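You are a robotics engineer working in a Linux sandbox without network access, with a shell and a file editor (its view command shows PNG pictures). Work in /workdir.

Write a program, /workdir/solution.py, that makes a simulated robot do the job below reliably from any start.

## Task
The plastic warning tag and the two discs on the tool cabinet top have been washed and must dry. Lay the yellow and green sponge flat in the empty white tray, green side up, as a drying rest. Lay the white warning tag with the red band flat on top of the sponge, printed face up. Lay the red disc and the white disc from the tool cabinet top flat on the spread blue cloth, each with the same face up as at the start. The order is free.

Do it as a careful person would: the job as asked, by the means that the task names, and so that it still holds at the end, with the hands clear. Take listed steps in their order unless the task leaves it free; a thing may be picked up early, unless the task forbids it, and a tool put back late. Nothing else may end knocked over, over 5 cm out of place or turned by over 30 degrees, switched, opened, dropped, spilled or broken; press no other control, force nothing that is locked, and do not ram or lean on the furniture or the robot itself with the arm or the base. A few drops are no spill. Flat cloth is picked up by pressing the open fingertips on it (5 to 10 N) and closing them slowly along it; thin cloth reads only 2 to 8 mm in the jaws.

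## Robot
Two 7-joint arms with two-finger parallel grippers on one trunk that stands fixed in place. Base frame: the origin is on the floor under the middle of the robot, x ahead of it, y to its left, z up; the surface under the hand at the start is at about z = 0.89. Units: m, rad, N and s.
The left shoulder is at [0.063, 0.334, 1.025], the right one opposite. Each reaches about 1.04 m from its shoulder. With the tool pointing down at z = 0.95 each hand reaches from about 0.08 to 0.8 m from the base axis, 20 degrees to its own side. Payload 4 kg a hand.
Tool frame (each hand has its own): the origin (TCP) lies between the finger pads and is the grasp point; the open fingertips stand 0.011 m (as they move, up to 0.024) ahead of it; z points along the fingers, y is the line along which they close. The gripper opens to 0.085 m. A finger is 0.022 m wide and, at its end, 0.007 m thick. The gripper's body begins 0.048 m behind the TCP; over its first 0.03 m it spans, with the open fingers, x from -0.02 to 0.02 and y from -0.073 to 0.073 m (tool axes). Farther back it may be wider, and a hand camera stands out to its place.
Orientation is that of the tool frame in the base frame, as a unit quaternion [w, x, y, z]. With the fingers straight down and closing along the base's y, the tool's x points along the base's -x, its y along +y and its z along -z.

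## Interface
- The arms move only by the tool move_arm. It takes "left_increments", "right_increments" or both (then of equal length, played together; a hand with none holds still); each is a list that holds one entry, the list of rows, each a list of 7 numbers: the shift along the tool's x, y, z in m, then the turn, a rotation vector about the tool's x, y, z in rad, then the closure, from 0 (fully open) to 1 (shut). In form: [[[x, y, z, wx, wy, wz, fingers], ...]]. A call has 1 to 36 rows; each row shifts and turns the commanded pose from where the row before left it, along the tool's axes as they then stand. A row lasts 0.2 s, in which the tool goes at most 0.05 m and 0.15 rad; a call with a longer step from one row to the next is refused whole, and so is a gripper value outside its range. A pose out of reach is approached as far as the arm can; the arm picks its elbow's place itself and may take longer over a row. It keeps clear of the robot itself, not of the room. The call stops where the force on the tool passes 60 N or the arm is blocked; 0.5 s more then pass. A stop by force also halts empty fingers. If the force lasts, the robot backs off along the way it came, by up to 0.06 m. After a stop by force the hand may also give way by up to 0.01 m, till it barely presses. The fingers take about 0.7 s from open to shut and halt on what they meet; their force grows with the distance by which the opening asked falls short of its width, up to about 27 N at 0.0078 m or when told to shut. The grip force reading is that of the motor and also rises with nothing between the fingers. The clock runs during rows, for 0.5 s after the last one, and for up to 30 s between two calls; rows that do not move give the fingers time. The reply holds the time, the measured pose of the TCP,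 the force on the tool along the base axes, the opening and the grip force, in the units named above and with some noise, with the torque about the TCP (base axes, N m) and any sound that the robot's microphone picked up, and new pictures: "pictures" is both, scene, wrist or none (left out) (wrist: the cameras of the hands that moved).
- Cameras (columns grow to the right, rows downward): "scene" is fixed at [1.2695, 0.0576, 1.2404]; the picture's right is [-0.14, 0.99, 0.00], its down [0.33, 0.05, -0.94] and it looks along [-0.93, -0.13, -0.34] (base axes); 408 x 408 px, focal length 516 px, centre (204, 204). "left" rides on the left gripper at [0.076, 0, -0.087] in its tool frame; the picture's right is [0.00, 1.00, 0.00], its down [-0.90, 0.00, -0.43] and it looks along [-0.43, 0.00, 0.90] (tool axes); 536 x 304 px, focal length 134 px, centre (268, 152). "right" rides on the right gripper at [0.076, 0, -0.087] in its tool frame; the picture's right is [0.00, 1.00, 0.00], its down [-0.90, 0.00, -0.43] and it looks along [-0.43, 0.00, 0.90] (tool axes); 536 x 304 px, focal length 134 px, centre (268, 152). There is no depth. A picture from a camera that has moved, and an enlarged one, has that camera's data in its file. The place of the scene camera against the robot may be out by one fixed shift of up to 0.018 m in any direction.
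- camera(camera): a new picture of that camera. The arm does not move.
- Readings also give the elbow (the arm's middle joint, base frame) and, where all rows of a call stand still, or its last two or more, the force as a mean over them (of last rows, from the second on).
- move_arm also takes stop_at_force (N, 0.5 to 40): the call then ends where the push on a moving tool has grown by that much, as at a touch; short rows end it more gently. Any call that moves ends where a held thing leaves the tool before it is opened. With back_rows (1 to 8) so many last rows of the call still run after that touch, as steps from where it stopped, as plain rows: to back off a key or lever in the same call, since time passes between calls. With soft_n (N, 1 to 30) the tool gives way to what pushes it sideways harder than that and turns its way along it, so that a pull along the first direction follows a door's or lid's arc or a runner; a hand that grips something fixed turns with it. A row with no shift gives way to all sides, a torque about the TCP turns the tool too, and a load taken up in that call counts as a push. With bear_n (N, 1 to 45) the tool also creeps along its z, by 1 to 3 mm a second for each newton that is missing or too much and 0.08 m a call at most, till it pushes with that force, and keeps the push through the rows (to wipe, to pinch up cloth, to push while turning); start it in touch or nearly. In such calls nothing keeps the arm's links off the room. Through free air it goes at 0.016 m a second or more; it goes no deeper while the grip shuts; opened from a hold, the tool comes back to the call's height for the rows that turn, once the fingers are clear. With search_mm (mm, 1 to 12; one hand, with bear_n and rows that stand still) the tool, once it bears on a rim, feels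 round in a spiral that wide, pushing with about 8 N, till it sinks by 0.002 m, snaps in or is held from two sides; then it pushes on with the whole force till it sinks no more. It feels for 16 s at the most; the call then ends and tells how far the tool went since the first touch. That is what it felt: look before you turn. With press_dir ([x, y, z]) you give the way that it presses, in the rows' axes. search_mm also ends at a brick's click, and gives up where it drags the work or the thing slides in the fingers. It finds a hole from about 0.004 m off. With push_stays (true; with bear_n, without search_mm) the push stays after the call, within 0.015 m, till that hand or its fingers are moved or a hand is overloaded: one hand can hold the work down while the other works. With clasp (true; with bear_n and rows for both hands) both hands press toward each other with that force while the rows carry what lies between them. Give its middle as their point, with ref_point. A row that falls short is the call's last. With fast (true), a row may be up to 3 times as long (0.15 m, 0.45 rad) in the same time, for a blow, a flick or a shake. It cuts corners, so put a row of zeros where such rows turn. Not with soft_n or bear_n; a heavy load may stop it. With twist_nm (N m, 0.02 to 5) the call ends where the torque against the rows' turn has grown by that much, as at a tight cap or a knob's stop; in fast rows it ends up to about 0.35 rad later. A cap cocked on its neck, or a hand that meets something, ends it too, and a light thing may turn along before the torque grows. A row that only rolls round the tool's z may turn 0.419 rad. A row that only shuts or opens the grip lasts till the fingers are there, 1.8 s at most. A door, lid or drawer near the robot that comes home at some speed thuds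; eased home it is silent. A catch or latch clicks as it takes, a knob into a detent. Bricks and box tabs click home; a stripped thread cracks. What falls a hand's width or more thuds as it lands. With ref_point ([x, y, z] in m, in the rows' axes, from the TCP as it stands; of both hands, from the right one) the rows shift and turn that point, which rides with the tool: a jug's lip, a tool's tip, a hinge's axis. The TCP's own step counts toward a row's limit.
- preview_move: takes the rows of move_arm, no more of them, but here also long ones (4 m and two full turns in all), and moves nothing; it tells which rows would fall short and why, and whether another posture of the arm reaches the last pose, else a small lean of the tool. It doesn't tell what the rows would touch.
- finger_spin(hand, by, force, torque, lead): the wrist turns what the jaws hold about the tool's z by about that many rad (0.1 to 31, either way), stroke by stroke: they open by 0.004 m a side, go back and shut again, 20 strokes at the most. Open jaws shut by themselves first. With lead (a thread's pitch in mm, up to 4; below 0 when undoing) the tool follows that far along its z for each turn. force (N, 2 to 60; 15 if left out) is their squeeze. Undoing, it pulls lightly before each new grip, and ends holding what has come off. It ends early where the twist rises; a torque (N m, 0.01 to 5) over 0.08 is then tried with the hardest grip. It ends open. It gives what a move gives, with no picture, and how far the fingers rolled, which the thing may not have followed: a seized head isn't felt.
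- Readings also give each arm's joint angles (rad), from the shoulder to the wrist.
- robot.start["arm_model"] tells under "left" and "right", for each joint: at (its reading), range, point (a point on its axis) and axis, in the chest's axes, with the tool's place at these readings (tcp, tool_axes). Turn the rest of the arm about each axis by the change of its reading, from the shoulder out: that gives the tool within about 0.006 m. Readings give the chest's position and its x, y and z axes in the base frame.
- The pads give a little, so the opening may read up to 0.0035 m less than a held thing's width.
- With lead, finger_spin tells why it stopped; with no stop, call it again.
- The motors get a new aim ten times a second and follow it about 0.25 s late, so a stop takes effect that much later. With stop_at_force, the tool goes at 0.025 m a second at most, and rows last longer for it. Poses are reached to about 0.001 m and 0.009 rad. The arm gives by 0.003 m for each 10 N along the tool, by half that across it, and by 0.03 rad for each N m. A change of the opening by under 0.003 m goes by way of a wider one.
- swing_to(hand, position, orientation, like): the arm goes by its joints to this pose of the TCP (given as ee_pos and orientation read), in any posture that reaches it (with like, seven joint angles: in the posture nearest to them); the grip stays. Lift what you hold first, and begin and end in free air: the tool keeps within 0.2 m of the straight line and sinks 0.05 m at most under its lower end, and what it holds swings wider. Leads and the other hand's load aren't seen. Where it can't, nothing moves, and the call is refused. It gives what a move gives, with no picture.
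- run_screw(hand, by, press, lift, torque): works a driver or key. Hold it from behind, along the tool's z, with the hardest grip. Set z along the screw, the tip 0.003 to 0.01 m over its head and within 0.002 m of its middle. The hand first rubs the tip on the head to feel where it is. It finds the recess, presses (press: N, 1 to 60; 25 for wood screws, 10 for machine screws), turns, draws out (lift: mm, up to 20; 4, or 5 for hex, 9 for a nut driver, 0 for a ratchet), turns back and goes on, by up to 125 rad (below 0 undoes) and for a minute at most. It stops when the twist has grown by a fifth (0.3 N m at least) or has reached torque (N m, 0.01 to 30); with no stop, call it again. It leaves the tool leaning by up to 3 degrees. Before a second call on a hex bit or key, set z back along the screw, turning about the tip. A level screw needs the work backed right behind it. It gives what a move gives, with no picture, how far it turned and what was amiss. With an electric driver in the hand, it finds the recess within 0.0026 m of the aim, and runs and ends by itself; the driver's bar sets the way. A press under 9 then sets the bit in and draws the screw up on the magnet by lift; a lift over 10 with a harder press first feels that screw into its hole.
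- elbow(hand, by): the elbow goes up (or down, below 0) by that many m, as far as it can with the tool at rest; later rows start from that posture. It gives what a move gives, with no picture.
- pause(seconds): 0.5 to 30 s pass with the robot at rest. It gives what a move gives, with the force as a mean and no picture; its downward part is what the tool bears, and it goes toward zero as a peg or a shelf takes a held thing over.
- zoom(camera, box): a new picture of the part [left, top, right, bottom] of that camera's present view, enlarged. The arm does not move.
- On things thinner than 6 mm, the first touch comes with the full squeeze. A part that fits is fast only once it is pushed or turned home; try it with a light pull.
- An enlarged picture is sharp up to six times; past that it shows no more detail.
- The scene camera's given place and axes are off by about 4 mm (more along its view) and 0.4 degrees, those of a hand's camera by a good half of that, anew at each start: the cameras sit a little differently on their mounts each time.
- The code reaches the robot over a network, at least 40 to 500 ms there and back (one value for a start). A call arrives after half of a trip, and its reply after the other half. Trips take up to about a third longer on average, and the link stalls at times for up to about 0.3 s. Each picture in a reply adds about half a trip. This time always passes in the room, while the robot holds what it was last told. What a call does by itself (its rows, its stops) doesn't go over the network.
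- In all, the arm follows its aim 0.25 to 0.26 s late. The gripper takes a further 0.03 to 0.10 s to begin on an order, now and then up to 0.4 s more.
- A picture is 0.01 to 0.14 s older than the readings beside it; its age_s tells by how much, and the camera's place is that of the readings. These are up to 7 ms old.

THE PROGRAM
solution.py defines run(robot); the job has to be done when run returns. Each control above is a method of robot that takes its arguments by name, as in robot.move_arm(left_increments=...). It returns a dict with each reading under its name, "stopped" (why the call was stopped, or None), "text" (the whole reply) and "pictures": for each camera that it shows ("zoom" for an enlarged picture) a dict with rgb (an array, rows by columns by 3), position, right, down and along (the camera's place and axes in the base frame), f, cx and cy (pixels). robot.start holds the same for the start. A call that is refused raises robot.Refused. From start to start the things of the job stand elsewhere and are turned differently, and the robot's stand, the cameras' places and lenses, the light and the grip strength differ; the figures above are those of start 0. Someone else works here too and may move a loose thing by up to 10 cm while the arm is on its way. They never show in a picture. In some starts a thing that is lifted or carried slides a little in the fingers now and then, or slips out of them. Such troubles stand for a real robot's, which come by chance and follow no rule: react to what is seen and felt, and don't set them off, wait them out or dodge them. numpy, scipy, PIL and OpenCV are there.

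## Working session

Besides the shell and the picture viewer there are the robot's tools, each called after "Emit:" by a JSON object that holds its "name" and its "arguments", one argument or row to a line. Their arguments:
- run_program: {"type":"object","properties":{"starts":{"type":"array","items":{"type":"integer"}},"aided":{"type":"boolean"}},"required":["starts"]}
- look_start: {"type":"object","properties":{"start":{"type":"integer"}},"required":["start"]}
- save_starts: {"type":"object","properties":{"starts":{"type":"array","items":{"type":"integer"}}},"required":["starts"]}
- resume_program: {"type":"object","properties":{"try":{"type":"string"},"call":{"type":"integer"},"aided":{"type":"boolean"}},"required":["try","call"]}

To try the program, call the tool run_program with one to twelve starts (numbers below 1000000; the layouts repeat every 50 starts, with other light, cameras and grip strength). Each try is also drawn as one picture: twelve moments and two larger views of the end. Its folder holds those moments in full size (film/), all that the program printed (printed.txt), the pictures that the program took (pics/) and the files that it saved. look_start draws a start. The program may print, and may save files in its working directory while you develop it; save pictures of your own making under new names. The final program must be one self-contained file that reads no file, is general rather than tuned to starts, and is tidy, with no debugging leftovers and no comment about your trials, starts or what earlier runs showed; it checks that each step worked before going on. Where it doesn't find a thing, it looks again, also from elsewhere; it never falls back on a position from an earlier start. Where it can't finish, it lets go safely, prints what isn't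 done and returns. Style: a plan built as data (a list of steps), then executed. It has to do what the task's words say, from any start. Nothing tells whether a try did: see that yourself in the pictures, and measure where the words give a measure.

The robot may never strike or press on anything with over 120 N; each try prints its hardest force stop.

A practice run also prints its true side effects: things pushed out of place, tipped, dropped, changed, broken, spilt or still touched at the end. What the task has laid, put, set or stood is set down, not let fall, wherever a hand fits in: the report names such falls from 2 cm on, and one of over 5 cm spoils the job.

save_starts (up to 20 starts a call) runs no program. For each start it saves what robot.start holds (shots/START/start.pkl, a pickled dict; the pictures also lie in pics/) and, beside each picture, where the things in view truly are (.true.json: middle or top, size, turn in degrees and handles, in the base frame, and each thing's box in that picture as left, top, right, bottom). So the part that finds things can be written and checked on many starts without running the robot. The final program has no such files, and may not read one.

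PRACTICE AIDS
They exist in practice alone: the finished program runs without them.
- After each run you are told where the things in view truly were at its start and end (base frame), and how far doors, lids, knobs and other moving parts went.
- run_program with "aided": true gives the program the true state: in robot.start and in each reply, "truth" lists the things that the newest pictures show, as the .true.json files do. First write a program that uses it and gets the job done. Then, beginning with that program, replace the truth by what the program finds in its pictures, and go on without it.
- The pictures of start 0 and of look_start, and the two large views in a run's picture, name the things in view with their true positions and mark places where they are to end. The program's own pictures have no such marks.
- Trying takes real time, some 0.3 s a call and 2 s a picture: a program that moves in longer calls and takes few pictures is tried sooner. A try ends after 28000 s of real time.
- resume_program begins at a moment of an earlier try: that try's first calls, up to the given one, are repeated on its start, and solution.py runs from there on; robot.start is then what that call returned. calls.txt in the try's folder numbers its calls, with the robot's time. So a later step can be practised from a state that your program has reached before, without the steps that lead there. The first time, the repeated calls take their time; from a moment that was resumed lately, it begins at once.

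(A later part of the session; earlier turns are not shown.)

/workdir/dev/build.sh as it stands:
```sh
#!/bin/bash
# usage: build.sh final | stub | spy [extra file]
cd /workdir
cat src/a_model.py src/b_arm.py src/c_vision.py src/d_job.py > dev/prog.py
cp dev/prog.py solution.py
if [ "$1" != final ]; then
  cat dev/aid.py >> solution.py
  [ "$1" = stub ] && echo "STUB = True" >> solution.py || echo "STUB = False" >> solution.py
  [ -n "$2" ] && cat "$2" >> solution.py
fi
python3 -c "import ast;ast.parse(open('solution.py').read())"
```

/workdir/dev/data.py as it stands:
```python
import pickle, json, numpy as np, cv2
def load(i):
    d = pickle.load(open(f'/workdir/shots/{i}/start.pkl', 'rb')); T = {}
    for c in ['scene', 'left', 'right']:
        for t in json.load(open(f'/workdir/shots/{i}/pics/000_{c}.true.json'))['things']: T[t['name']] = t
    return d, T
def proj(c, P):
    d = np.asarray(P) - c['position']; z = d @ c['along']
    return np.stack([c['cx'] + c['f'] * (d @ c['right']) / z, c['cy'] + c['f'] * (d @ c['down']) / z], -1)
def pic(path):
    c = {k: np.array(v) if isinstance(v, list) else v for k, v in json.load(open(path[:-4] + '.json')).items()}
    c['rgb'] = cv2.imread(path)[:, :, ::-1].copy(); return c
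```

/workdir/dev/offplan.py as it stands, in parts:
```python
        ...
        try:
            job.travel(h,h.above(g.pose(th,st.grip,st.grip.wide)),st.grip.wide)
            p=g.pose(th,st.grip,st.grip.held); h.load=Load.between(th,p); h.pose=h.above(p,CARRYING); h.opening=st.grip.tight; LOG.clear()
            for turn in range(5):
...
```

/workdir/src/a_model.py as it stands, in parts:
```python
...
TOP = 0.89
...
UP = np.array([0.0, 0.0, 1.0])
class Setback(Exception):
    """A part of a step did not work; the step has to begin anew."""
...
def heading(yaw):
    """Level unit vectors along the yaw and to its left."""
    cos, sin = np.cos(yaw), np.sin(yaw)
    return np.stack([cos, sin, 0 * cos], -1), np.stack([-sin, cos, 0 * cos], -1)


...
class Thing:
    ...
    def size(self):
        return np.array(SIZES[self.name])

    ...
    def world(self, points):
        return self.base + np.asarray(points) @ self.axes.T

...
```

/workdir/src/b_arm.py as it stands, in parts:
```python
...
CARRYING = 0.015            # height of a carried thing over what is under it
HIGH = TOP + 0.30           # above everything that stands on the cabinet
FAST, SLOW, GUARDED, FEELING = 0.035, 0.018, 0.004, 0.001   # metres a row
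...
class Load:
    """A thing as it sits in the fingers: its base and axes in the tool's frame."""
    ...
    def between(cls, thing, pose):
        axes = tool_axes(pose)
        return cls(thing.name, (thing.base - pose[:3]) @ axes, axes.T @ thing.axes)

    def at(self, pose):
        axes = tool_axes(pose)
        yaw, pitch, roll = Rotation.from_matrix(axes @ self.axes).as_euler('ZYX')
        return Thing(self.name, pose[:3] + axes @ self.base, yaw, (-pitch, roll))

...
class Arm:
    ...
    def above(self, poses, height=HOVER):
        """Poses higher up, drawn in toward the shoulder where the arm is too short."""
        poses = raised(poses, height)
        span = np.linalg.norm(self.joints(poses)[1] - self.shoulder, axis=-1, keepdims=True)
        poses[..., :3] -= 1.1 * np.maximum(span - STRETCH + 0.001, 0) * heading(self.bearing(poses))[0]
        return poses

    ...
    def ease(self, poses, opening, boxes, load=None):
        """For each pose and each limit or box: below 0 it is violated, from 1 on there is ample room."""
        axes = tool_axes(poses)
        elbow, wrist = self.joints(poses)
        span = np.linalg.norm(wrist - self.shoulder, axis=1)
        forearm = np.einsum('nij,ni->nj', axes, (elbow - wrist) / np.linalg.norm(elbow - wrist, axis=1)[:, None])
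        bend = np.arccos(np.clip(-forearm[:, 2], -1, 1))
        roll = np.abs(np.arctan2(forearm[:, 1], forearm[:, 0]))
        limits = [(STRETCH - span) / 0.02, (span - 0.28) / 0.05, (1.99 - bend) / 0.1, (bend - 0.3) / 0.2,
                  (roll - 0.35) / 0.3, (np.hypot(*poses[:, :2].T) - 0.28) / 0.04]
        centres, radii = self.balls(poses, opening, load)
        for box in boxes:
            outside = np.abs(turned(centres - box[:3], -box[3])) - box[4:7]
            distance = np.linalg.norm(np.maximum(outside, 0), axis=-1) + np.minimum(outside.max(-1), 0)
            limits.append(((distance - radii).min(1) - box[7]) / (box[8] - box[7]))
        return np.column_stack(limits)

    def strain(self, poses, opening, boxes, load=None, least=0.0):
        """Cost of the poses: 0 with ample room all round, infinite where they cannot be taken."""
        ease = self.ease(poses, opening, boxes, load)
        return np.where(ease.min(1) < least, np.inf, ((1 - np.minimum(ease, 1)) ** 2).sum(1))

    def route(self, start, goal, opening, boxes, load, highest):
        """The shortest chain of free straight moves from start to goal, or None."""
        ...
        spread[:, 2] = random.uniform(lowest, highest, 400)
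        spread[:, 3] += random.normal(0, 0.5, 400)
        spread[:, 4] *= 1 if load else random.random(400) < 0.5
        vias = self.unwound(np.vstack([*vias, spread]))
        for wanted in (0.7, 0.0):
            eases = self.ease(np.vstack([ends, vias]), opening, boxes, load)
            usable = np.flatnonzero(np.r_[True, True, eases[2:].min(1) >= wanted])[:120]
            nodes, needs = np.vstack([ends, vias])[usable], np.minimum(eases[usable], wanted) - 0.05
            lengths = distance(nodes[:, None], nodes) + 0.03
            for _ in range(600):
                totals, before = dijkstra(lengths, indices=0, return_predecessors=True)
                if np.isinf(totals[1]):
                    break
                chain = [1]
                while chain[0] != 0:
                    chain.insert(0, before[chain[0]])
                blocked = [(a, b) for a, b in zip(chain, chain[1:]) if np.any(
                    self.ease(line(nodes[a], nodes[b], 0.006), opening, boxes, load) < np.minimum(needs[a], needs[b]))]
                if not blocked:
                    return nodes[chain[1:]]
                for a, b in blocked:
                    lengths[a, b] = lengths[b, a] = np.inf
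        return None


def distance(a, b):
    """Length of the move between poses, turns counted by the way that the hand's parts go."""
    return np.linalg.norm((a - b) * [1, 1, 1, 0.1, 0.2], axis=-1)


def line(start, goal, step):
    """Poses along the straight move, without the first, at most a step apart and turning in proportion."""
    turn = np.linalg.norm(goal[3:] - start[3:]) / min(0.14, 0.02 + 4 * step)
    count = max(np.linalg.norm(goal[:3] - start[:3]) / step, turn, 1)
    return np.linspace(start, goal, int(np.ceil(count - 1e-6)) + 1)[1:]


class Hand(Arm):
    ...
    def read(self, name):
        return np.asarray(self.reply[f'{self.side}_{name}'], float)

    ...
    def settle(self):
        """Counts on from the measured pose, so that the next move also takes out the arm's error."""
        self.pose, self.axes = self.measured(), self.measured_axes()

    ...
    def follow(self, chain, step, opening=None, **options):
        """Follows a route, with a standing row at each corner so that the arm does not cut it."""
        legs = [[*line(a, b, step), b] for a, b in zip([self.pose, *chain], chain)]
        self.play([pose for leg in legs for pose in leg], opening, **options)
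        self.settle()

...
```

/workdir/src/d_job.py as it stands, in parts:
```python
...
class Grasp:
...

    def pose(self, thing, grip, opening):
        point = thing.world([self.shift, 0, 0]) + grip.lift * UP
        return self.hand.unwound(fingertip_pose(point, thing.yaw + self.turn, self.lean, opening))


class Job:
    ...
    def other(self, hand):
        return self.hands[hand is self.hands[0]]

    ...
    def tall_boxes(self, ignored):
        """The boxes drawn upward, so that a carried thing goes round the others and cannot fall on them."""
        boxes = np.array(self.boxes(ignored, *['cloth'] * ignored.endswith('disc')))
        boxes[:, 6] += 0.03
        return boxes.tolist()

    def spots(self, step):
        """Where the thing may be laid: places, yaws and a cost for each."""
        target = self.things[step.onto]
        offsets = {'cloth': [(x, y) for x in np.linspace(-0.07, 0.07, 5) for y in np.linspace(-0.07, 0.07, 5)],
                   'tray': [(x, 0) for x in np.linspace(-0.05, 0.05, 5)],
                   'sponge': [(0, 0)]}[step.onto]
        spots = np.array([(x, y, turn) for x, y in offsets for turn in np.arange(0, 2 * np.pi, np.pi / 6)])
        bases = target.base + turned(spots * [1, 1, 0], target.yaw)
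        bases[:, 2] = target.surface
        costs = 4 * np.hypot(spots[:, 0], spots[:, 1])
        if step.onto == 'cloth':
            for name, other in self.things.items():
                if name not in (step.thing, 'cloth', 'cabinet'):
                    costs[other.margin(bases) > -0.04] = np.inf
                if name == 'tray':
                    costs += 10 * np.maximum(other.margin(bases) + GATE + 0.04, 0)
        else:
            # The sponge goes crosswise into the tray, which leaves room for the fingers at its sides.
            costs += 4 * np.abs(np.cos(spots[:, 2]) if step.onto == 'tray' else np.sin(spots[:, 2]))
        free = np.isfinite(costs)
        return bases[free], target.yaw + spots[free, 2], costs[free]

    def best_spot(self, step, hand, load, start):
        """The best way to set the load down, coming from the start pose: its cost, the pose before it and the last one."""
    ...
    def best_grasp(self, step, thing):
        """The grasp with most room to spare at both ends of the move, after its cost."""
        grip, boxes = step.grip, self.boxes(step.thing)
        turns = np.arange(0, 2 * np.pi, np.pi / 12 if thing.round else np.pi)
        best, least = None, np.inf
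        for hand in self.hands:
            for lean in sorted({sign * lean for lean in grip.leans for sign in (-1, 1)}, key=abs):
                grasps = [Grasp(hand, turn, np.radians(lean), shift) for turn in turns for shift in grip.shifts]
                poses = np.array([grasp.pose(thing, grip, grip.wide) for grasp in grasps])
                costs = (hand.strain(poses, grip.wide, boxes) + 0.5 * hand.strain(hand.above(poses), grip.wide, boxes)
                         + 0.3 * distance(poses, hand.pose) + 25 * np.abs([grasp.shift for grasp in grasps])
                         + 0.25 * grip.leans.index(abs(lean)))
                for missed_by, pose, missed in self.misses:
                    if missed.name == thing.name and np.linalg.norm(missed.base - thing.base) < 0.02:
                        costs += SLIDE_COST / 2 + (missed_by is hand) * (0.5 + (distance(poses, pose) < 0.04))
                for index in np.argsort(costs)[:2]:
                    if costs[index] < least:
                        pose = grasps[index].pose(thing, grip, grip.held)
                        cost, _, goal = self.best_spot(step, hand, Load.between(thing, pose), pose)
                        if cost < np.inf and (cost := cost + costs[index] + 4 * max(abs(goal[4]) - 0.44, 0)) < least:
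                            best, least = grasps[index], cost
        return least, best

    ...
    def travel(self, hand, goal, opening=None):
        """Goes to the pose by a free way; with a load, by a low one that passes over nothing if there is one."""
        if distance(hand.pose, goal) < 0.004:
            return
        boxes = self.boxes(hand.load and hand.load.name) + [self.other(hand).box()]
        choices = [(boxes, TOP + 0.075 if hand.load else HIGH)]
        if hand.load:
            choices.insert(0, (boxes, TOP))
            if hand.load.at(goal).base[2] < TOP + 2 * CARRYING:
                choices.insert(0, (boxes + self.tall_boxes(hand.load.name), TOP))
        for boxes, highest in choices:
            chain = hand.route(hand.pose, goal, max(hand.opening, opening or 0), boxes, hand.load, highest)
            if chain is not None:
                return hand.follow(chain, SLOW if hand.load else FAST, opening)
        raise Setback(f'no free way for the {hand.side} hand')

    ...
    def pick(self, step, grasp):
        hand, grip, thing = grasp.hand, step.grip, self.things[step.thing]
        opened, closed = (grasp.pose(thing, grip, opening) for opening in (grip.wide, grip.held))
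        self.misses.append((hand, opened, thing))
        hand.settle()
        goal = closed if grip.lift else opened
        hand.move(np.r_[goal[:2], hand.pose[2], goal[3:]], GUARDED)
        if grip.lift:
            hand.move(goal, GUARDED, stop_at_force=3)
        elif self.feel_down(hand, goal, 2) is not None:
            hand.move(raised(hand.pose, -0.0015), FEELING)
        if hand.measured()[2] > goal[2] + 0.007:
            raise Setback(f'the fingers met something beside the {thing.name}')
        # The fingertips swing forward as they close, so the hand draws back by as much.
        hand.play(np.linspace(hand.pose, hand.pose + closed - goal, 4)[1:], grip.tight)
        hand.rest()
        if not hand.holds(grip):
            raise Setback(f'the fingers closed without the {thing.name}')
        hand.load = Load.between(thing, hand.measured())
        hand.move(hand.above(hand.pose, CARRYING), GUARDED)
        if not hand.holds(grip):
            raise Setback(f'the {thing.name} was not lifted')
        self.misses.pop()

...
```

```bash
cd /workdir && sed -i 's/^OUTLOOKS = .*/OUTLOOKS = [(0.50, 0.15, np.pi \/ 2), (0.54, 0.22, -np.pi \/ 2), (0.53, 0.20, 0.7), (0.42, 0.26, 2.3)]/' src/d_job.py && dev/build.sh spy; export OMP_NUM_THREADS=1; (python3 dev/offplan.py $(seq 0 19) > /tmp/a.txt 2>&1 & python3 dev/offplan.py $(seq 20 39) > /tmp/b.txt 2>&1; wait); cat /tmp/a.txt /tmp/b.txt
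```

```text
 0 | red r  -7   0 c0.8 r2 z14 L33 | whi r -14   0 c1.1 r1 z14 L21 | spo r   0   0 c0.1 r12 z15 L19 a-90 | tag (inf>2.3)SLIDE l -20   0 c1.5 r12 z15 L36 63.1s
 1 | red r   0   0 c0.3 r1 z14 L24 | whi r  -7   0 c0.9 r1 z14 L24 | spo r   0   0 c0.7 r22 z15 L42 a90 | tag l -17   0 c0.9 r12 z15 L51 10.4s
 2 | red r  14   0 c0.9 r1 z14 L28 | whi l  14   0 c1.2 r1 z14 L20 | spo l   0   0 c1.1 r12 z15 L47 a-90 | tag l -17   0 c0.9 r12 z15 L54 10.4s
 3 | red r   0   0 c0.5 r1 z14 L20 | whi r -14   0 c1.1 r1 z14 L16 | spo r   0   0 c0.2 r12 z15 L28 a-90 | tag l -17   0 c0.3 r12 z15 L43 8.5s
 4 | red r   0   0 c0.5 r1 z14 L26 | whi r  -7   0 c1.1 r1 z14 L21 | spo l   0   0 c0.3 r12 z15 L34 a-90 | tag l -17   0 c0.3 r12 z15 L41 9.5s
 5 | red r -14   0 c1.0 r1 z14 L23 | whi l -14   0 c1.4 r1 z14 L19 | spo l   0   0 c0.3 r12 z15 L39 a90 | tag l -17  12 c0.7 r12 z15 L50 5.9s
 6 | red r   0   0 c0.5 r1 z14 L30 | whi r  14   0 c1.1 r1 z14 L17 | spo (inf>0.9)SLIDE l   0   0 c0.9 r22 z15 L59 a-90 | tag l -17   0 c0.8 r12 z15 L50 14.3s
 7 | red r   0   0 c0.5 r2 z14 L23 | whi r   0   0 c0.6 r1 z14 L14 | spo (inf>0.3)SLIDE l   0   0 c0.3 r12 z15 L46 a-90 | tag l -17   0 c2.1 r12 z15 L50 10.2s
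 8 | red r   0   0 c0.5 r1 z14 L27 | whi r -20   0 c1.3 r1 z14 L14 | spo l   0   0 c0.3 r22 z15 L48 a90 | tag l -17   0 c0.3 r12 z15 L36 7.0s
 9 | red r   0   0 c0.5 r1 z14 L18 | whi r -14   0 c1.1 r1 z14 L13 | spo l   0   0 c0.8 r32 z15 L49 a90 | tag l -17   0 c0.3 r12 z15 L39 20.6s
10 | red r   0   0 c0.3 r1 z14 L24 | whi r  -7   0 c0.8 r1 z14 L11 | spo l  -9   0 c1.3 r221 z15 L68 a-90 | tag l -17   0 c1.1 r12 z15 L46 27.0s
11 | red r   0   0 c0.4 r1 z14 L31 | whi r -20   0 c1.4 r1 z14 L22 | spo l   0   0 c0.3 r12 z15 L39 a90 | tag l -17   0 c0.3 r12 z15 L39 6.8s
12 | red r   0   0 c0.6 r1 z14 L30 | whi r  -7   0 c0.9 r1 z14 L17 | spo l   0   0 c0.3 r22 z15 L34 a-90 | tag l -17   0 c0.2 r12 z15 L30 7.1s
13 | red r   0   0 c0.5 r1 z14 L25 | whi r -20   0 c1.5 r3 z15 L31 | spo l   0   0 c0.3 r12 z15 L45 a90 | tag r -17   0 c0.3 r12 z15 L33 24.0s
14 | red r   0   0 c0.6 r2 z14 L25 | whi r  -7   0 c1.0 r1 z14 L12 | spo l -18   0 c0.9 r12 z15 L34 a90 | tag l -17   0 c0.3 r12 z15 L43 9.1s
15 | red r   0   0 c0.5 r1 z14 L19 | whi r  -7   0 c0.9 r1 z14 L12 | spo l   0   0 c0.3 r12 z15 L46 a90 | tag l -17   0 c0.2 r12 z15 L30 58.5s
16 | red r   0   0 c0.4 r1 z14 L23 | whi r  14   0 c1.1 r1 z14 L22 | spo l   0  24 c0.9 r12 z15 L39 a90 | tag l -17   0 c0.3 r12 z15 L39 9.7s
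17 | red r   0   0 c0.5 r1 z14 L28 | whi r -20   0 c1.4 r1 z14 L27 | spo l   0   0 c0.2 r12 z15 L33 a90 | tag l -17   0 c0.3 r12 z15 L39 8.6s
18 | red r   0   0 c0.5 r1 z14 L20 | whi r  -7   0 c0.9 r1 z14 L12 | spo l  -9   0 c0.6 r22 z15 L56 a-90 | tag l -17   0 c0.3 r12 z15 L35 28.2s
19 | red r   0   0 c0.5 r1 z14 L26 | whi r -14   0 c1.2 r1 z14 L21 | spo r   0   0 c0.2 r12 z15 L31 a90 | tag l -17   0 c0.4 r12 z15 L48 9.4s
20 | red r  -7   0 c0.9 r1 z14 L37 | whi r -14   0 c1.1 r1 z14 L19 | spo l   0   0 c0.3 r12 z15 L43 a-90 | tag l -17   0 c0.3 r12 z15 L45 9.3s
21 | red r   0   0 c0.5 r1 z14 L20 | whi l -14   0 c1.3 r1 z14 L18 | spo l   0   0 c0.3 r12 z15 L46 a90 | tag l -17   0 c0.3 r12 z15 L40 8.5s
22 | red r   7   0 c0.8 r1 z14 L31 | whi l -14   0 c1.3 r1 z14 L24 | spo l   0   0 c0.3 r12 z15 L46 a-90 | tag l -17   0 c0.3 r12 z15 L44 8.3s
23 | red r   0   0 c0.7 r1 z14 L24 | whi r -14   0 c1.3 r2 z14 L45 | spo l   0  12 c0.6 r12 z15 L45 a90 | tag l -17   0 c0.4 r12 z15 L40 11.9s
24 | red r   0   0 c0.5 r1 z14 L23 | whi r -20   0 c1.3 r1 z14 L13 | spo l   0   0 c0.3 r22 z15 L43 a90 | tag l -17   0 c0.2 r12 z15 L35 8.1s
25 | red r   0   0 c0.6 r1 z14 L31 | whi l -14   0 c1.3 r3 z15 L33 | spo l   0   0 c0.3 r12 z15 L42 a90 | tag l -17   0 c0.2 r12 z15 L30 57.5s
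26 | red r -14   0 c0.9 r2 z15 L34 | whi r  -7   0 c0.8 r1 z14 L17 | spo l   0   0 c0.3 r12 z15 L49 a-90 | tag l -17   0 c0.6 r12 z15 L33 80.1s
27 | red r   0   0 c0.5 r1 z14 L25 | whi r -14   0 c1.1 r1 z14 L14 | spo l   0   0 c0.3 r12 z15 L46 a-90 | tag l -17   0 c0.3 r12 z15 L41 7.5s
28 | red r   0   0 c0.4 r1 z14 L25 | whi r   7   0 c0.8 r1 z14 L18 | spo l   0   0 c1.0 r121 z15 L55 a-90 | tag l -17   0 c0.9 r12 z15 L59 10.1s
29 | red r   0   0 c0.5 r1 z14 L22 | whi r -20   0 c1.5 r1 z14 L20 | spo (inf>2.0)SLIDE l  -9   0 c1.2 r22 z15 L51 a-90 | tag l -17   0 c0.3 r12 z15 L39 10.1s
30 | red r   0   0 c0.5 r1 z14 L22 | whi r -14   0 c1.1 r1 z14 L19 | spo l   0   0 c0.3 r12 z15 L46 a-90 | tag l -17   0 c0.3 r12 z15 L40 8.8s
31 | red r   0   0 c0.5 r1 z14 L32 | whi r -14   0 c1.1 r1 z14 L17 | spo l  -9   0 c0.6 r12 z15 L46 a90 | tag l -17   0 c0.2 r22 z15 L38 8.1s
32 | red l   0   0 c0.6 r1 z14 L28 | whi l   0   0 c0.6 r1 z14 L16 | spo r -25   0 c1.4 r12 z15 L33 a-90 | tag (4.6>4.5) r -20   0 c4.6 r22 z41 L40 39.9s
33 | red r   0   0 c0.5 r1 z14 L30 | whi r  -7   0 c0.9 r1 z14 L12 | spo r   0   0 c0.4 r121 z15 L40 a90 | tag l -17   0 c0.9 r12 z15 L47 7.5s
34 | red r   0   0 c0.5 r1 z14 L22 | whi r -14   0 c1.1 r1 z14 L23 | spo l   0   0 c0.3 r12 z15 L42 a90 | tag l -17   0 c0.2 r12 z15 L30 54.8s
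35 | red r   0   0 c0.5 r1 z14 L20 | whi r -14   0 c1.1 r1 z14 L16 | spo l   0   0 c0.3 r12 z15 L40 a-90 | tag l -17   0 c0.4 r12 z15 L42 9.6s
36 | red r   0   0 c0.5 r1 z14 L30 | whi r  14   0 c1.1 r1 z14 L14 | spo l   0   0 c0.3 r22 z15 L44 a90 | tag l -17   0 c0.3 r12 z15 L43 9.7s
37 | red r   0   0 c0.5 r2 z14 L31 | whi r  14   0 c1.1 r3 z15 L28 | spo l  -9   0 c1.1 r12 z15 L46 a90 | tag r -17   0 c1.2 r12 z15 L31 21.8s
38 | red r   0   0 c0.5 r1 z14 L20 | whi r -20   0 c1.4 r1 z14 L26 | spo l   0   0 c0.3 r22 z15 L40 a90 | tag l -17   0 c0.3 r12 z15 L45 9.0s
39 | red r   0   0 c0.5 r1 z14 L23 | whi r -14   0 c1.1 r1 z14 L23 | spo l   0  12 c0.6 r22 z15 L42 a90 | tag l -17   0 c0.3 r12 z15 L41 10.2s
```

```bash
cd /workdir && python3 - <<'E'
p='src/b_arm.py'; s=open(p).read()
old=s[s.index("        for box in boxes:\n            outside"):s.index("        return np.column_stack(limits)")]
new='''        lowest = (centres[..., 2] - radii).min(0)
        for box in boxes:
            low = lowest < box[2] + box[6] + box[8]
            outside = np.abs((centres[:, low] - box[:3]) @ np.array([*heading(box[3]), UP]).T) - box[4:7]
            gaps = np.linalg.norm(np.maximum(outside, 0), axis=-1) + np.minimum(outside.max(-1), 0) - radii[low]
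            limits.append((gaps.min(1, initial=box[8]) - box[7]) / (box[8] - box[7]))
'''
s=s.replace(old,new)
old=s[s.index("            lengths = distance(nodes"):s.index("        return None\n\n\ndef distance")]
new='''            lengths, tried = distance(nodes[:, None], nodes) + 0.03, set()
            while len(tried) < 400:
                totals, before = dijkstra(lengths, indices=0, return_predecessors=True)
                if np.isinf(totals[1]):
                    break
                chain = [1]
                while chain[0] != 0:
                    chain.insert(0, before[chain[0]])
                for a, b in set(zip(chain, chain[1:])) - tried:
                    tried.add((a, b))
                    way = self.ease(line(nodes[a], nodes[b], 0.006), opening, boxes, load)
                    if np.any(way < np.minimum(needs[a], needs[b])):
                        lengths[a, b] = lengths[b, a] = np.inf
                if np.isfinite(lengths[chain[:-1], chain[1:]]).all():
                    return nodes[chain[1:]]
'''
s=s.replace(old,new); open(p,'w').write(s)
p='src/d_job.py'; s=open(p).read()
old=s[s.index("        boxes = self.boxes(hand.load and"):s.index("        raise Setback(f'no free way")]
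new='''        load, width = hand.load, max(hand.opening, opening or 0)
        boxes = self.boxes(load and load.name) + [self.other(hand).box()]
        choices = [(boxes, TOP + 0.075 if load else HIGH)]
        if load:
            tall = [box for box in self.tall_boxes(load.name)
                    if hand.ease(np.array([hand.pose, goal]), width, [box], load)[:, -1].min() > 0]
            choices.insert(0, (boxes + tall * int(load.at(goal).base[2] < TOP + 2 * CARRYING), TOP))
        for boxes, highest in choices:
            chain = hand.route(hand.pose, goal, width, boxes, load, highest)
            if chain is not None:
                return hand.follow(chain, SLOW if load else FAST, opening)
'''
s=s.replace(old,new)
s=s.replace("'tray': [(x, 0) for x in np.linspace(-0.05, 0.05, 5)]","'tray': [(x, y) for x in np.linspace(-0.05, 0.05, 5) for y in (-0.007, 0, 0.007)]")
s=s.replace("        costs = 4 * np.hypot(spots[:, 0], spots[:, 1])\n","        costs = 4 * np.hypot(spots[:, 0], spots[:, 1] * (target.size[0] / target.size[1]) ** 2)\n")
old=s[s.index("                poses = np.array([grasp.pose(thing, grip, grip.wide)"):s.index("                for missed_by")]
new='''                poses, closed = (np.array([grasp.pose(thing, grip, opening) for grasp in grasps])
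                                 for opening in (grip.closing_from, grip.held))
                costs = (hand.strain(poses, grip.wide, boxes) + 0.5 * hand.strain(hand.above(poses), grip.wide, boxes)
                         + 0.2 * hand.strain(closed, grip.held, boxes) + 0.3 * distance(poses, hand.pose)
                         + 25 * np.abs([grasp.shift for grasp in grasps]) + 0.25 * grip.leans.index(abs(lean)))
'''
s=s.replace(old,new)
s=s.replace('''                        pose = grasps[index].pose(thing, grip, grip.held)
                        cost, _, goal = self.best_spot(step, hand, Load.between(thing, pose), pose)
''','''                        cost, _, goal = self.best_spot(step, hand, Load.between(thing, closed[index]), closed[index])
''')
s=s.replace('''    def pose(self, thing, grip, opening):
        point = thing.world([self.shift, 0, 0]) + grip.lift * UP
''','''    def pose(self, thing, grip, closed=False):
        """Where the hand is before or after closing: a thin thing needs the fingertips down all the while."""
        opening = grip.held if closed or grip.lift else grip.wide
        point = thing.world([self.shift, 0, 0]) + grip.lift * UP
''')
s=s.replace('''                poses, closed = (np.array([grasp.pose(thing, grip, opening) for grasp in grasps])
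                                 for opening in (grip.closing_from, grip.held))
''','''                poses = np.array([grasp.pose(thing, grip) for grasp in grasps])
                closed = np.array([grasp.pose(thing, grip, closed=True) for grasp in grasps])
''')
s=s.replace("grasp.pose(thing, grip, grip.wide)","grasp.pose(thing, grip)")
s=s.replace('''        opened, closed = (grasp.pose(thing, grip, opening) for opening in (grip.wide, grip.held))
        self.misses.append((hand, opened, thing))
        hand.settle()
        goal = closed if grip.lift else opened
''','''        goal, closed = grasp.pose(thing, grip), grasp.pose(thing, grip, closed=True)
        self.misses.append((hand, goal, thing))
        hand.settle()
''')
s=s.replace("hand.above(grasp.pose(thing, grip), thing.size[2] - grip.lift + 0.010)","hand.above(grasp.pose(thing, grip), thing.size[2] + 0.010 - 2 * grip.lift)")
open(p,'w').write(s)
p='dev/offplan.py'; s=open(p).read()
s=s.replace("g.pose(th,st.grip,st.grip.wide)","g.pose(th,st.grip)").replace("g.pose(th,st.grip,st.grip.held)","g.pose(th,st.grip,True)")
open(p,'w').write(s)
E
dev/build.sh spy; export OMP_NUM_THREADS=1; (python3 dev/offplan.py 0 6 7 9 10 13 15 18 > /tmp/a.txt 2>&1 & python3 dev/offplan.py 25 26 28 29 32 33 34 37 > /tmp/b.txt 2>&1; wait); cat /tmp/a.txt /tmp/b.txt
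```

```text
 0 | red r  -7   0 c0.8 r2 z15 L33 | whi r -14   0 c1.1 r1 z14 L21 | spo r   0   0 c0.1 r12 z15 L19 a-90 | tag (inf>2.4)SLIDE l -20  12 c1.5 r12 z15 L38 16.5s
 6 | red r   0   0 c0.5 r1 z14 L30 | whi r  14   0 c1.1 r1 z14 L17 | spo l   0   0 c1.0 r22 z15 L63 a-90 | tag l -17   0 c0.8 r12 z15 L50 5.3s
 7 | red r   0   0 c0.5 r2 z14 L23 | whi r   0   0 c0.6 r1 z14 L14 | spo l   0   0 c0.5 r12 z15 L49 a-90 | tag l -17   0 c2.2 r12 z15 L50 4.1s
 9 | red r   0   0 c0.5 r1 z14 L18 | whi r -14   0 c1.1 r1 z14 L13 | spo l   0   0 c0.3 r32 z15 L49 a90 | tag l -17   0 c0.3 r12 z15 L39 8.0s
10 | red r   0   0 c0.3 r1 z14 L24 | whi r  -7   0 c0.8 r1 z14 L11 | spo l  -9   0 c1.3 r121 z15 L61 a-90 | tag l -17   0 c1.1 r12 z15 L46 11.7s
13 | red r   0   0 c0.5 r1 z14 L25 | whi r -20   0 c1.5 r2 z15 L32 | spo l   0   0 c0.3 r12 z15 L45 a90 | tag r -17   0 c0.3 r12 z15 L33 8.1s
15 | red r   0   0 c0.5 r1 z14 L19 | whi r  -7   0 c0.9 r1 z14 L12 | spo l   0   0 c0.3 r12 z15 L46 a90 | tag l -17   0 c0.2 r12 z15 L30 9.8s
18 | red r   0   0 c0.5 r1 z14 L20 | whi r  -7   0 c0.9 r1 z14 L12 | spo l  -9   0 c0.6 r12 z15 L46 a-90 | tag l -17   0 c0.3 r12 z15 L35 8.6s
25 | red r   0   0 c0.6 r1 z14 L31 | whi l -14   0 c1.3 r1 z14 L23 | spo l   0   0 c0.3 r12 z15 L42 a90 | tag l -17   0 c0.2 r12 z15 L30 13.0s
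26 | red r -14   0 c0.9 r2 z15 L34 | whi r  -7   0 c0.8 r1 z14 L17 | spo l   0   0 c0.3 r12 z15 L49 a-90 | tag l -17   0 c0.6 r12 z15 L33 18.7s
28 | red r   0   0 c0.4 r1 z14 L25 | whi r   7   0 c0.8 r1 z14 L18 | spo l   0   0 c1.0 r121 z15 L55 a-90 | tag l -17   0 c0.9 r12 z15 L59 5.0s
29 | red r   0   0 c0.5 r1 z14 L22 | whi r -20   0 c1.5 r1 z14 L20 | spo (inf>2.2)SLIDE l -18   0 c1.4 r22 z15 L51 a-90 | tag l -17   0 c0.3 r12 z15 L39 5.5s
32 | red l   0   0 c0.6 r1 z14 L28 | whi l   0   0 c0.6 r1 z14 L16 | spo r -25   0 c1.3 r12 z15 L33 a-90 | tag r -20   0 c2.1 r12 z15 L40 4.2s
33 | red r   0   0 c0.5 r1 z14 L30 | whi r  -7   0 c0.9 r1 z14 L12 | spo r   0   0 c0.4 r121 z15 L40 a90 | tag l -17   0 c0.9 r12 z15 L47 3.0s
34 | red r   0   0 c0.5 r1 z14 L22 | whi r -14   0 c1.1 r1 z14 L23 | spo l   0   0 c0.3 r12 z15 L42 a90 | tag l -17   0 c0.2 r12 z15 L30 9.0s
37 | red r   0   0 c0.5 r2 z14 L31 | whi r  14   0 c1.1 r3 z15 L28 | spo l   0   0 c1.0 r221 z15 L46 a-90 | tag r -17   0 c1.2 r12 z15 L31 8.0s
```

```bash
cd /workdir && sed -i 's/thing.size\[2\] + 0.010 - 2 \* grip.lift/thing.size[2] - grip.lift + 0.010/' src/d_job.py && dev/build.sh spy
```

```text
(no output)
```

Emit:
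{"name": "run_program", "arguments": {
  "starts": [0,8,32,14,6,28],
  "aided": true
}}

```text
start 0: the program ran to its end; ended at 273 s after 128 calls; force stops 0; side effects: none; picture: runs/012_start0/film.png
truly, at the start (base frame, m): sponge middle [0.592, -0.001, 0.906]; white stock tray top [0.46, -0.03, 0.893], turned 90.0 degrees; warning tag middle [0.784, 0.096, 0.891], turned 5.0 degrees; red disc middle [0.615, 0.082, 0.892], turned -161.0 degrees; microfibre cloth middle [0.673, -0.218, 0.893]; white disc middle [0.684, 0.06, 0.892], turned 55.0 degrees; spray bottle trigger middle [0.42, 0.269, 1.07], turned to -0.0 degrees (shut 0.0, open 20.0); spray bottle middle [0.43, 0.24, 1.002], turned -70.0 degrees; stock tray middle [0.46, -0.03, 0.905], turned 90.0 degrees
truly, at the end (base frame, m): sponge middle [0.462, -0.033, 0.91]; white stock tray top [0.46, -0.032, 0.893], turned 90.0 degrees; warning tag middle [0.464, -0.031, 0.927], turned 90.0 degrees; red disc middle [0.707, -0.217, 0.898], turned -162.0 degrees; microfibre cloth middle [0.673, -0.218, 0.893]; white disc middle [0.712, -0.149, 0.898], turned 50.0 degrees; spray bottle trigger middle [0.42, 0.269, 1.07], turned to -0.0 degrees (shut 0.0, open 20.0); spray bottle middle [0.43, 0.24, 1.002], turned -70.0 degrees; stock tray middle [0.46, -0.032, 0.905], turned 90.0 degrees
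truly, parts that move: spray bottle trigger turns from 0 (shut) to 20 (open) degrees: -0 at the start, -0 to -0 on the way, -0 at the end; top tool cabinet drawer slides from 0 (shut) to 415 (open) mm: 0 at the start, 0 to 0 on the way, 0 at the end; parts scale tare button slides from 0 (shut) to 2 (open) mm: -0 at the start, -0 to -0 on the way, -0 at the end
setback: the right hand stopped in row 5 (right hand): the held thing left the tool; the commanded pose is now the measured one
done: the red disc flat on the cloth
done: the white disc flat on the cloth
done: the sponge flat in the tray, green side up
done: the tag flat on the sponge, printed face up

start 8: the program ran to its end; ended at 361 s after 180 calls; force stops 0; side effects: none; picture: runs/012_start8/film.png
truly, at the start (base frame, m): sponge middle [0.518, 0.284, 0.907]; white stock tray top [0.41, -0.03, 0.893], turned 90.0 degrees; warning tag middle [0.696, 0.096, 0.891], turned 90.0 degrees; red disc middle [0.6, 0.045, 0.892], turned 159.0 degrees; microfibre cloth middle [0.624, -0.218, 0.893]; white disc middle [0.756, -0.046, 0.892], turned 94.0 degrees; spray bottle trigger middle [0.369, 0.269, 1.07], turned to -0.0 degrees (shut 0.0, open 20.0); spray bottle middle [0.38, 0.24, 1.002], turned -70.0 degrees; stock tray middle [0.41, -0.03, 0.905], turned 90.0 degrees
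truly, at the end (base frame, m): sponge middle [0.408, -0.033, 0.91]; white stock tray top [0.41, -0.034, 0.893], turned 90.0 degrees; warning tag middle [0.414, -0.03, 0.927], turned 90.0 degrees; red disc middle [0.656, -0.218, 0.898], turned 159.0 degrees; microfibre cloth middle [0.624, -0.218, 0.893]; white disc middle [0.661, -0.148, 0.898], turned 152.0 degrees; spray bottle trigger middle [0.369, 0.269, 1.07], turned to -0.0 degrees (shut 0.0, open 20.0); spray bottle middle [0.38, 0.24, 1.002], turned -70.0 degrees; stock tray middle [0.41, -0.034, 0.905], turned 90.0 degrees
truly, parts that move: spray bottle trigger turns from 0 (shut) to 20 (open) degrees: -0 at the start, -0 to -0 on the way, -0 at the end; top tool cabinet drawer slides from 0 (shut) to 415 (open) mm: 0 at the start, 0 to 0 on the way, 0 at the end; second tool cabinet drawer slides from 0 (shut) to 415 (open) mm: 0 at the start, 0 to 0 on the way, 0 at the end; third tool cabinet drawer slides from 0 (shut) to 415 (open) mm: 0 at the start, 0 to 0 on the way, 0 at the end; emergency stop button slides from 0 (shut) to 8 (open) mm: 0 at the start, 0 to 0 on the way, 0 at the end; main switch turns from 0 (shut) to 90 (open) degrees: 90 at the start, 90 to 90 on the way, 90 at the end
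setback: the left hand stopped in row 6 (left hand): the held thing left the tool; the commanded pose is now the measured one
setback: the left hand stopped in row 7 (left hand): the held thing left the tool; the commanded pose is now the measured one
setback: the left hand stopped in row 12 (left hand): the held thing left the tool; the commanded pose is now the measured one
setback: the left hand stopped in row 14 (left hand): the held thing left the tool; the commanded pose is now the measured one
done: the red disc flat on the cloth
done: the white disc flat on the cloth
done: the sponge flat in the tray, green side up
done: the tag flat on the sponge, printed face up

start 32: the program ran to its end; ended at 200 s after 102 calls; force stops 0; side effects: none; picture: runs/012_start32/film.png
truly, at the start (base frame, m): sponge middle [0.626, -0.187, 0.906]; white stock tray top [0.79, 0.03, 0.893], turned -90.0 degrees; warning tag middle [0.506, -0.214, 0.891], turned -28.0 degrees; red disc middle [0.595, -0.061, 0.892], turned -91.0 degrees; microfibre cloth middle [0.577, 0.218, 0.893]; white disc middle [0.445, 0.016, 0.892], turned -179.0 degrees
truly, at the end (base frame, m): sponge middle [0.781, -0.011, 0.91]; white stock tray top [0.79, 0.031, 0.893], turned -90.0 degrees; warning tag middle [0.787, -0.013, 0.927], turned -61.0 degrees; red disc middle [0.546, 0.22, 0.898], turned -90.0 degrees; microfibre cloth middle [0.576, 0.218, 0.893]; white disc middle [0.529, 0.152, 0.898], turned 177.0 degrees; spray bottle trigger middle [0.83, -0.269, 1.07], turned to -0.0 degrees (shut 0.0, open 20.0); spray bottle middle [0.82, -0.24, 1.002], turned 110.0 degrees; stock tray middle [0.79, 0.031, 0.905], turned -90.0 degrees; top tool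 cabinet drawer middle [0.547, 0.03, 0.776], slid to 0.0 (shut 0.0, open 0.415)
truly, parts that move: top tool cabinet drawer slides from 0 (shut) to 415 (open) mm: 0 at the start, 0 to 0 on the way, 0 at the end; spray bottle trigger turns from 0 (shut) to 20 (open) degrees: -0 at the start, -0 to -0 on the way, -0 at the end; parts scale tare button slides from 0 (shut) to 2 (open) mm: -0 at the start, -0 to -0 on the way, -0 at the end; second tool cabinet drawer slides from 0 (shut) to 415 (open) mm: 0 at the start, 0 to 0 on the way, 0 at the end; third tool cabinet drawer slides from 0 (shut) to 415 (open) mm: 0 at the start, 0 to 0 on the way, 0 at the end
done: the red disc flat on the cloth
done: the white disc flat on the cloth
done: the sponge flat in the tray, green side up
done: the tag flat on the sponge, printed face up

start 14: the program ran to its end; ended at 268 s after 138 calls; force stops 0; side effects: none; picture: runs/012_start14/film.png
truly, at the start (base frame, m): sponge middle [0.76, 0.061, 0.906]; white stock tray top [0.46, -0.03, 0.893], turned 90.0 degrees; warning tag middle [0.734, 0.197, 0.891], turned -165.0 degrees; red disc middle [0.626, 0.017, 0.892], turned -95.0 degrees; microfibre cloth middle [0.673, -0.218, 0.893]; white disc middle [0.699, -0.027, 0.892], turned -59.0 degrees; spray bottle trigger middle [0.42, 0.269, 1.07], turned to -0.0 degrees (shut 0.0, open 20.0); spray bottle middle [0.43, 0.24, 1.002], turned -70.0 degrees; stock tray middle [0.46, -0.03, 0.905], turned 90.0 degrees
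truly, at the end (base frame, m): sponge middle [0.412, -0.014, 0.91]; white stock tray top [0.417, -0.027, 0.893], turned 90.0 degrees; warning tag middle [0.409, -0.007, 0.927], turned -93.0 degrees; red disc middle [0.707, -0.22, 0.898], turned -129.0 degrees; microfibre cloth middle [0.673, -0.219, 0.893]; white disc middle [0.711, -0.143, 0.898], turned -59.0 degrees; spray bottle trigger middle [0.42, 0.269, 1.07], turned to -0.0 degrees (shut 0.0, open 20.0); spray bottle middle [0.43, 0.24, 1.002], turned -70.0 degrees; stock tray middle [0.417, -0.027, 0.905], turned 90.0 degrees
truly, parts that move: spray bottle trigger turns from 0 (shut) to 20 (open) degrees: -0 at the start, -0 to -0 on the way, -0 at the end; top tool cabinet drawer slides from 0 (shut) to 415 (open) mm: 0 at the start, 0 to 0 on the way, 0 at the end
setback: the left hand stopped in row 7 (left hand): the held thing left the tool; the commanded pose is now the measured one
setback: no good grasp on the sponge
setback: no good grasp on the sponge
setback: no good grasp on the sponge
setback: no good grasp on the sponge
setback: no good grasp on the sponge
done: the red disc flat on the cloth
done: the white disc flat on the cloth
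done: the sponge flat in the tray, green side up
done: the tag flat on the sponge, printed face up

start 6: the program ran to its end; ended at 215 s after 113 calls; force stops 0; side effects: none; picture: runs/012_start6/film.png
truly, at the start (base frame, m): sponge middle [0.635, 0.284, 0.906]; white stock tray top [0.396, -0.169, 0.893], turned -85.0 degrees; warning tag middle [0.688, 0.138, 0.891], turned -52.0 degrees; red disc middle [0.541, 0.059, 0.892], turned -4.0 degrees; microfibre cloth middle [0.623, -0.218, 0.893]; white disc middle [0.688, 0.015, 0.892], turned 68.0 degrees; spray bottle trigger middle [0.37, 0.269, 1.07], turned to -0.0 degrees (shut 0.0, open 20.0); stock tray middle [0.396, -0.169, 0.905], turned -85.0 degrees; spray bottle middle [0.38, 0.24, 1.002], turned -70.0 degrees; top tool cabinet drawer middle [0.653, -0.03, 0.776], slid to 0.0 (shut 0.0, open 0.415)
truly, at the end (base frame, m): sponge middle [0.397, -0.17, 0.91]; white stock tray top [0.396, -0.169, 0.893], turned -85.0 degrees; warning tag middle [0.402, -0.172, 0.927], turned -85.0 degrees; red disc middle [0.655, -0.218, 0.898], turned -5.0 degrees; microfibre cloth middle [0.624, -0.219, 0.893]; white disc middle [0.663, -0.144, 0.898], turned 66.0 degrees; spray bottle trigger middle [0.37, 0.269, 1.07], turned to -0.0 degrees (shut 0.0, open 20.0); spray bottle middle [0.38, 0.24, 1.002], turned -70.0 degrees; stock tray middle [0.396, -0.169, 0.905], turned -85.0 degrees
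truly, parts that move: spray bottle trigger turns from 0 (shut) to 20 (open) degrees: -0 at the start, -0 to -0 on the way, -0 at the end; top tool cabinet drawer slides from 0 (shut) to 415 (open) mm: 0 at the start, 0 to 0 on the way, 0 at the end
done: the red disc flat on the cloth
done: the white disc flat on the cloth
done: the sponge flat in the tray, green side up
done: the tag flat on the sponge, printed face up

start 28: the program ran to its end; ended at 202 s after 111 calls; force stops 0; side effects: none; picture: runs/012_start28/film.png
truly, at the start (base frame, m): sponge middle [0.531, 0.143, 0.906]; white stock tray top [0.389, -0.189, 0.893], turned -101.0 degrees; warning tag middle [0.689, 0.171, 0.891], turned 118.0 degrees; red disc middle [0.541, -0.037, 0.892], turned -34.0 degrees; microfibre cloth middle [0.624, -0.268, 0.893]; white disc middle [0.663, -0.024, 0.892], turned 119.0 degrees; spray bottle trigger middle [0.369, 0.219, 1.07], turned to -0.0 degrees (shut 0.0, open 20.0); spray bottle middle [0.38, 0.19, 1.002], turned -70.0 degrees; stock tray middle [0.389, -0.189, 0.905], turned -101.0 degrees; top tool cabinet drawer middle [0.653, -0.08, 0.776], slid to 0.0 (shut 0.0, open 0.415)
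truly, at the end (base frame, m): sponge middle [0.392, -0.184, 0.91]; white stock tray top [0.39, -0.183, 0.893], turned -101.0 degrees; warning tag middle [0.388, -0.192, 0.927], turned 79.0 degrees; red disc middle [0.62, -0.27, 0.898], turned -32.0 degrees; microfibre cloth middle [0.624, -0.268, 0.893]; white disc middle [0.691, -0.263, 0.898], turned 120.0 degrees; spray bottle trigger middle [0.369, 0.219, 1.07], turned to -0.0 degrees (shut 0.0, open 20.0); spray bottle middle [0.38, 0.19, 1.002], turned -70.0 degrees; stock tray middle [0.39, -0.183, 0.905], turned -101.0 degrees; top tool cabinet drawer middle [0.653, -0.08, 0.776], slid to 0.0 (shut 0.0, open 0.415)
truly, parts that move: spray bottle trigger turns from 0 (shut) to 20 (open) degrees: -0 at the start, -0 to -0 on the way, -0 at the end; top tool cabinet drawer slides from 0 (shut) to 415 (open) mm: 0 at the start, 0 to 0 on the way, 0 at the end; second tool cabinet drawer slides from 0 (shut) to 415 (open) mm: 0 at the start, 0 to 0 on the way, 0 at the end
done: the red disc flat on the cloth
done: the white disc flat on the cloth
done: the sponge flat in the tray, green side up
done: the tag flat on the sponge, printed face up
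```

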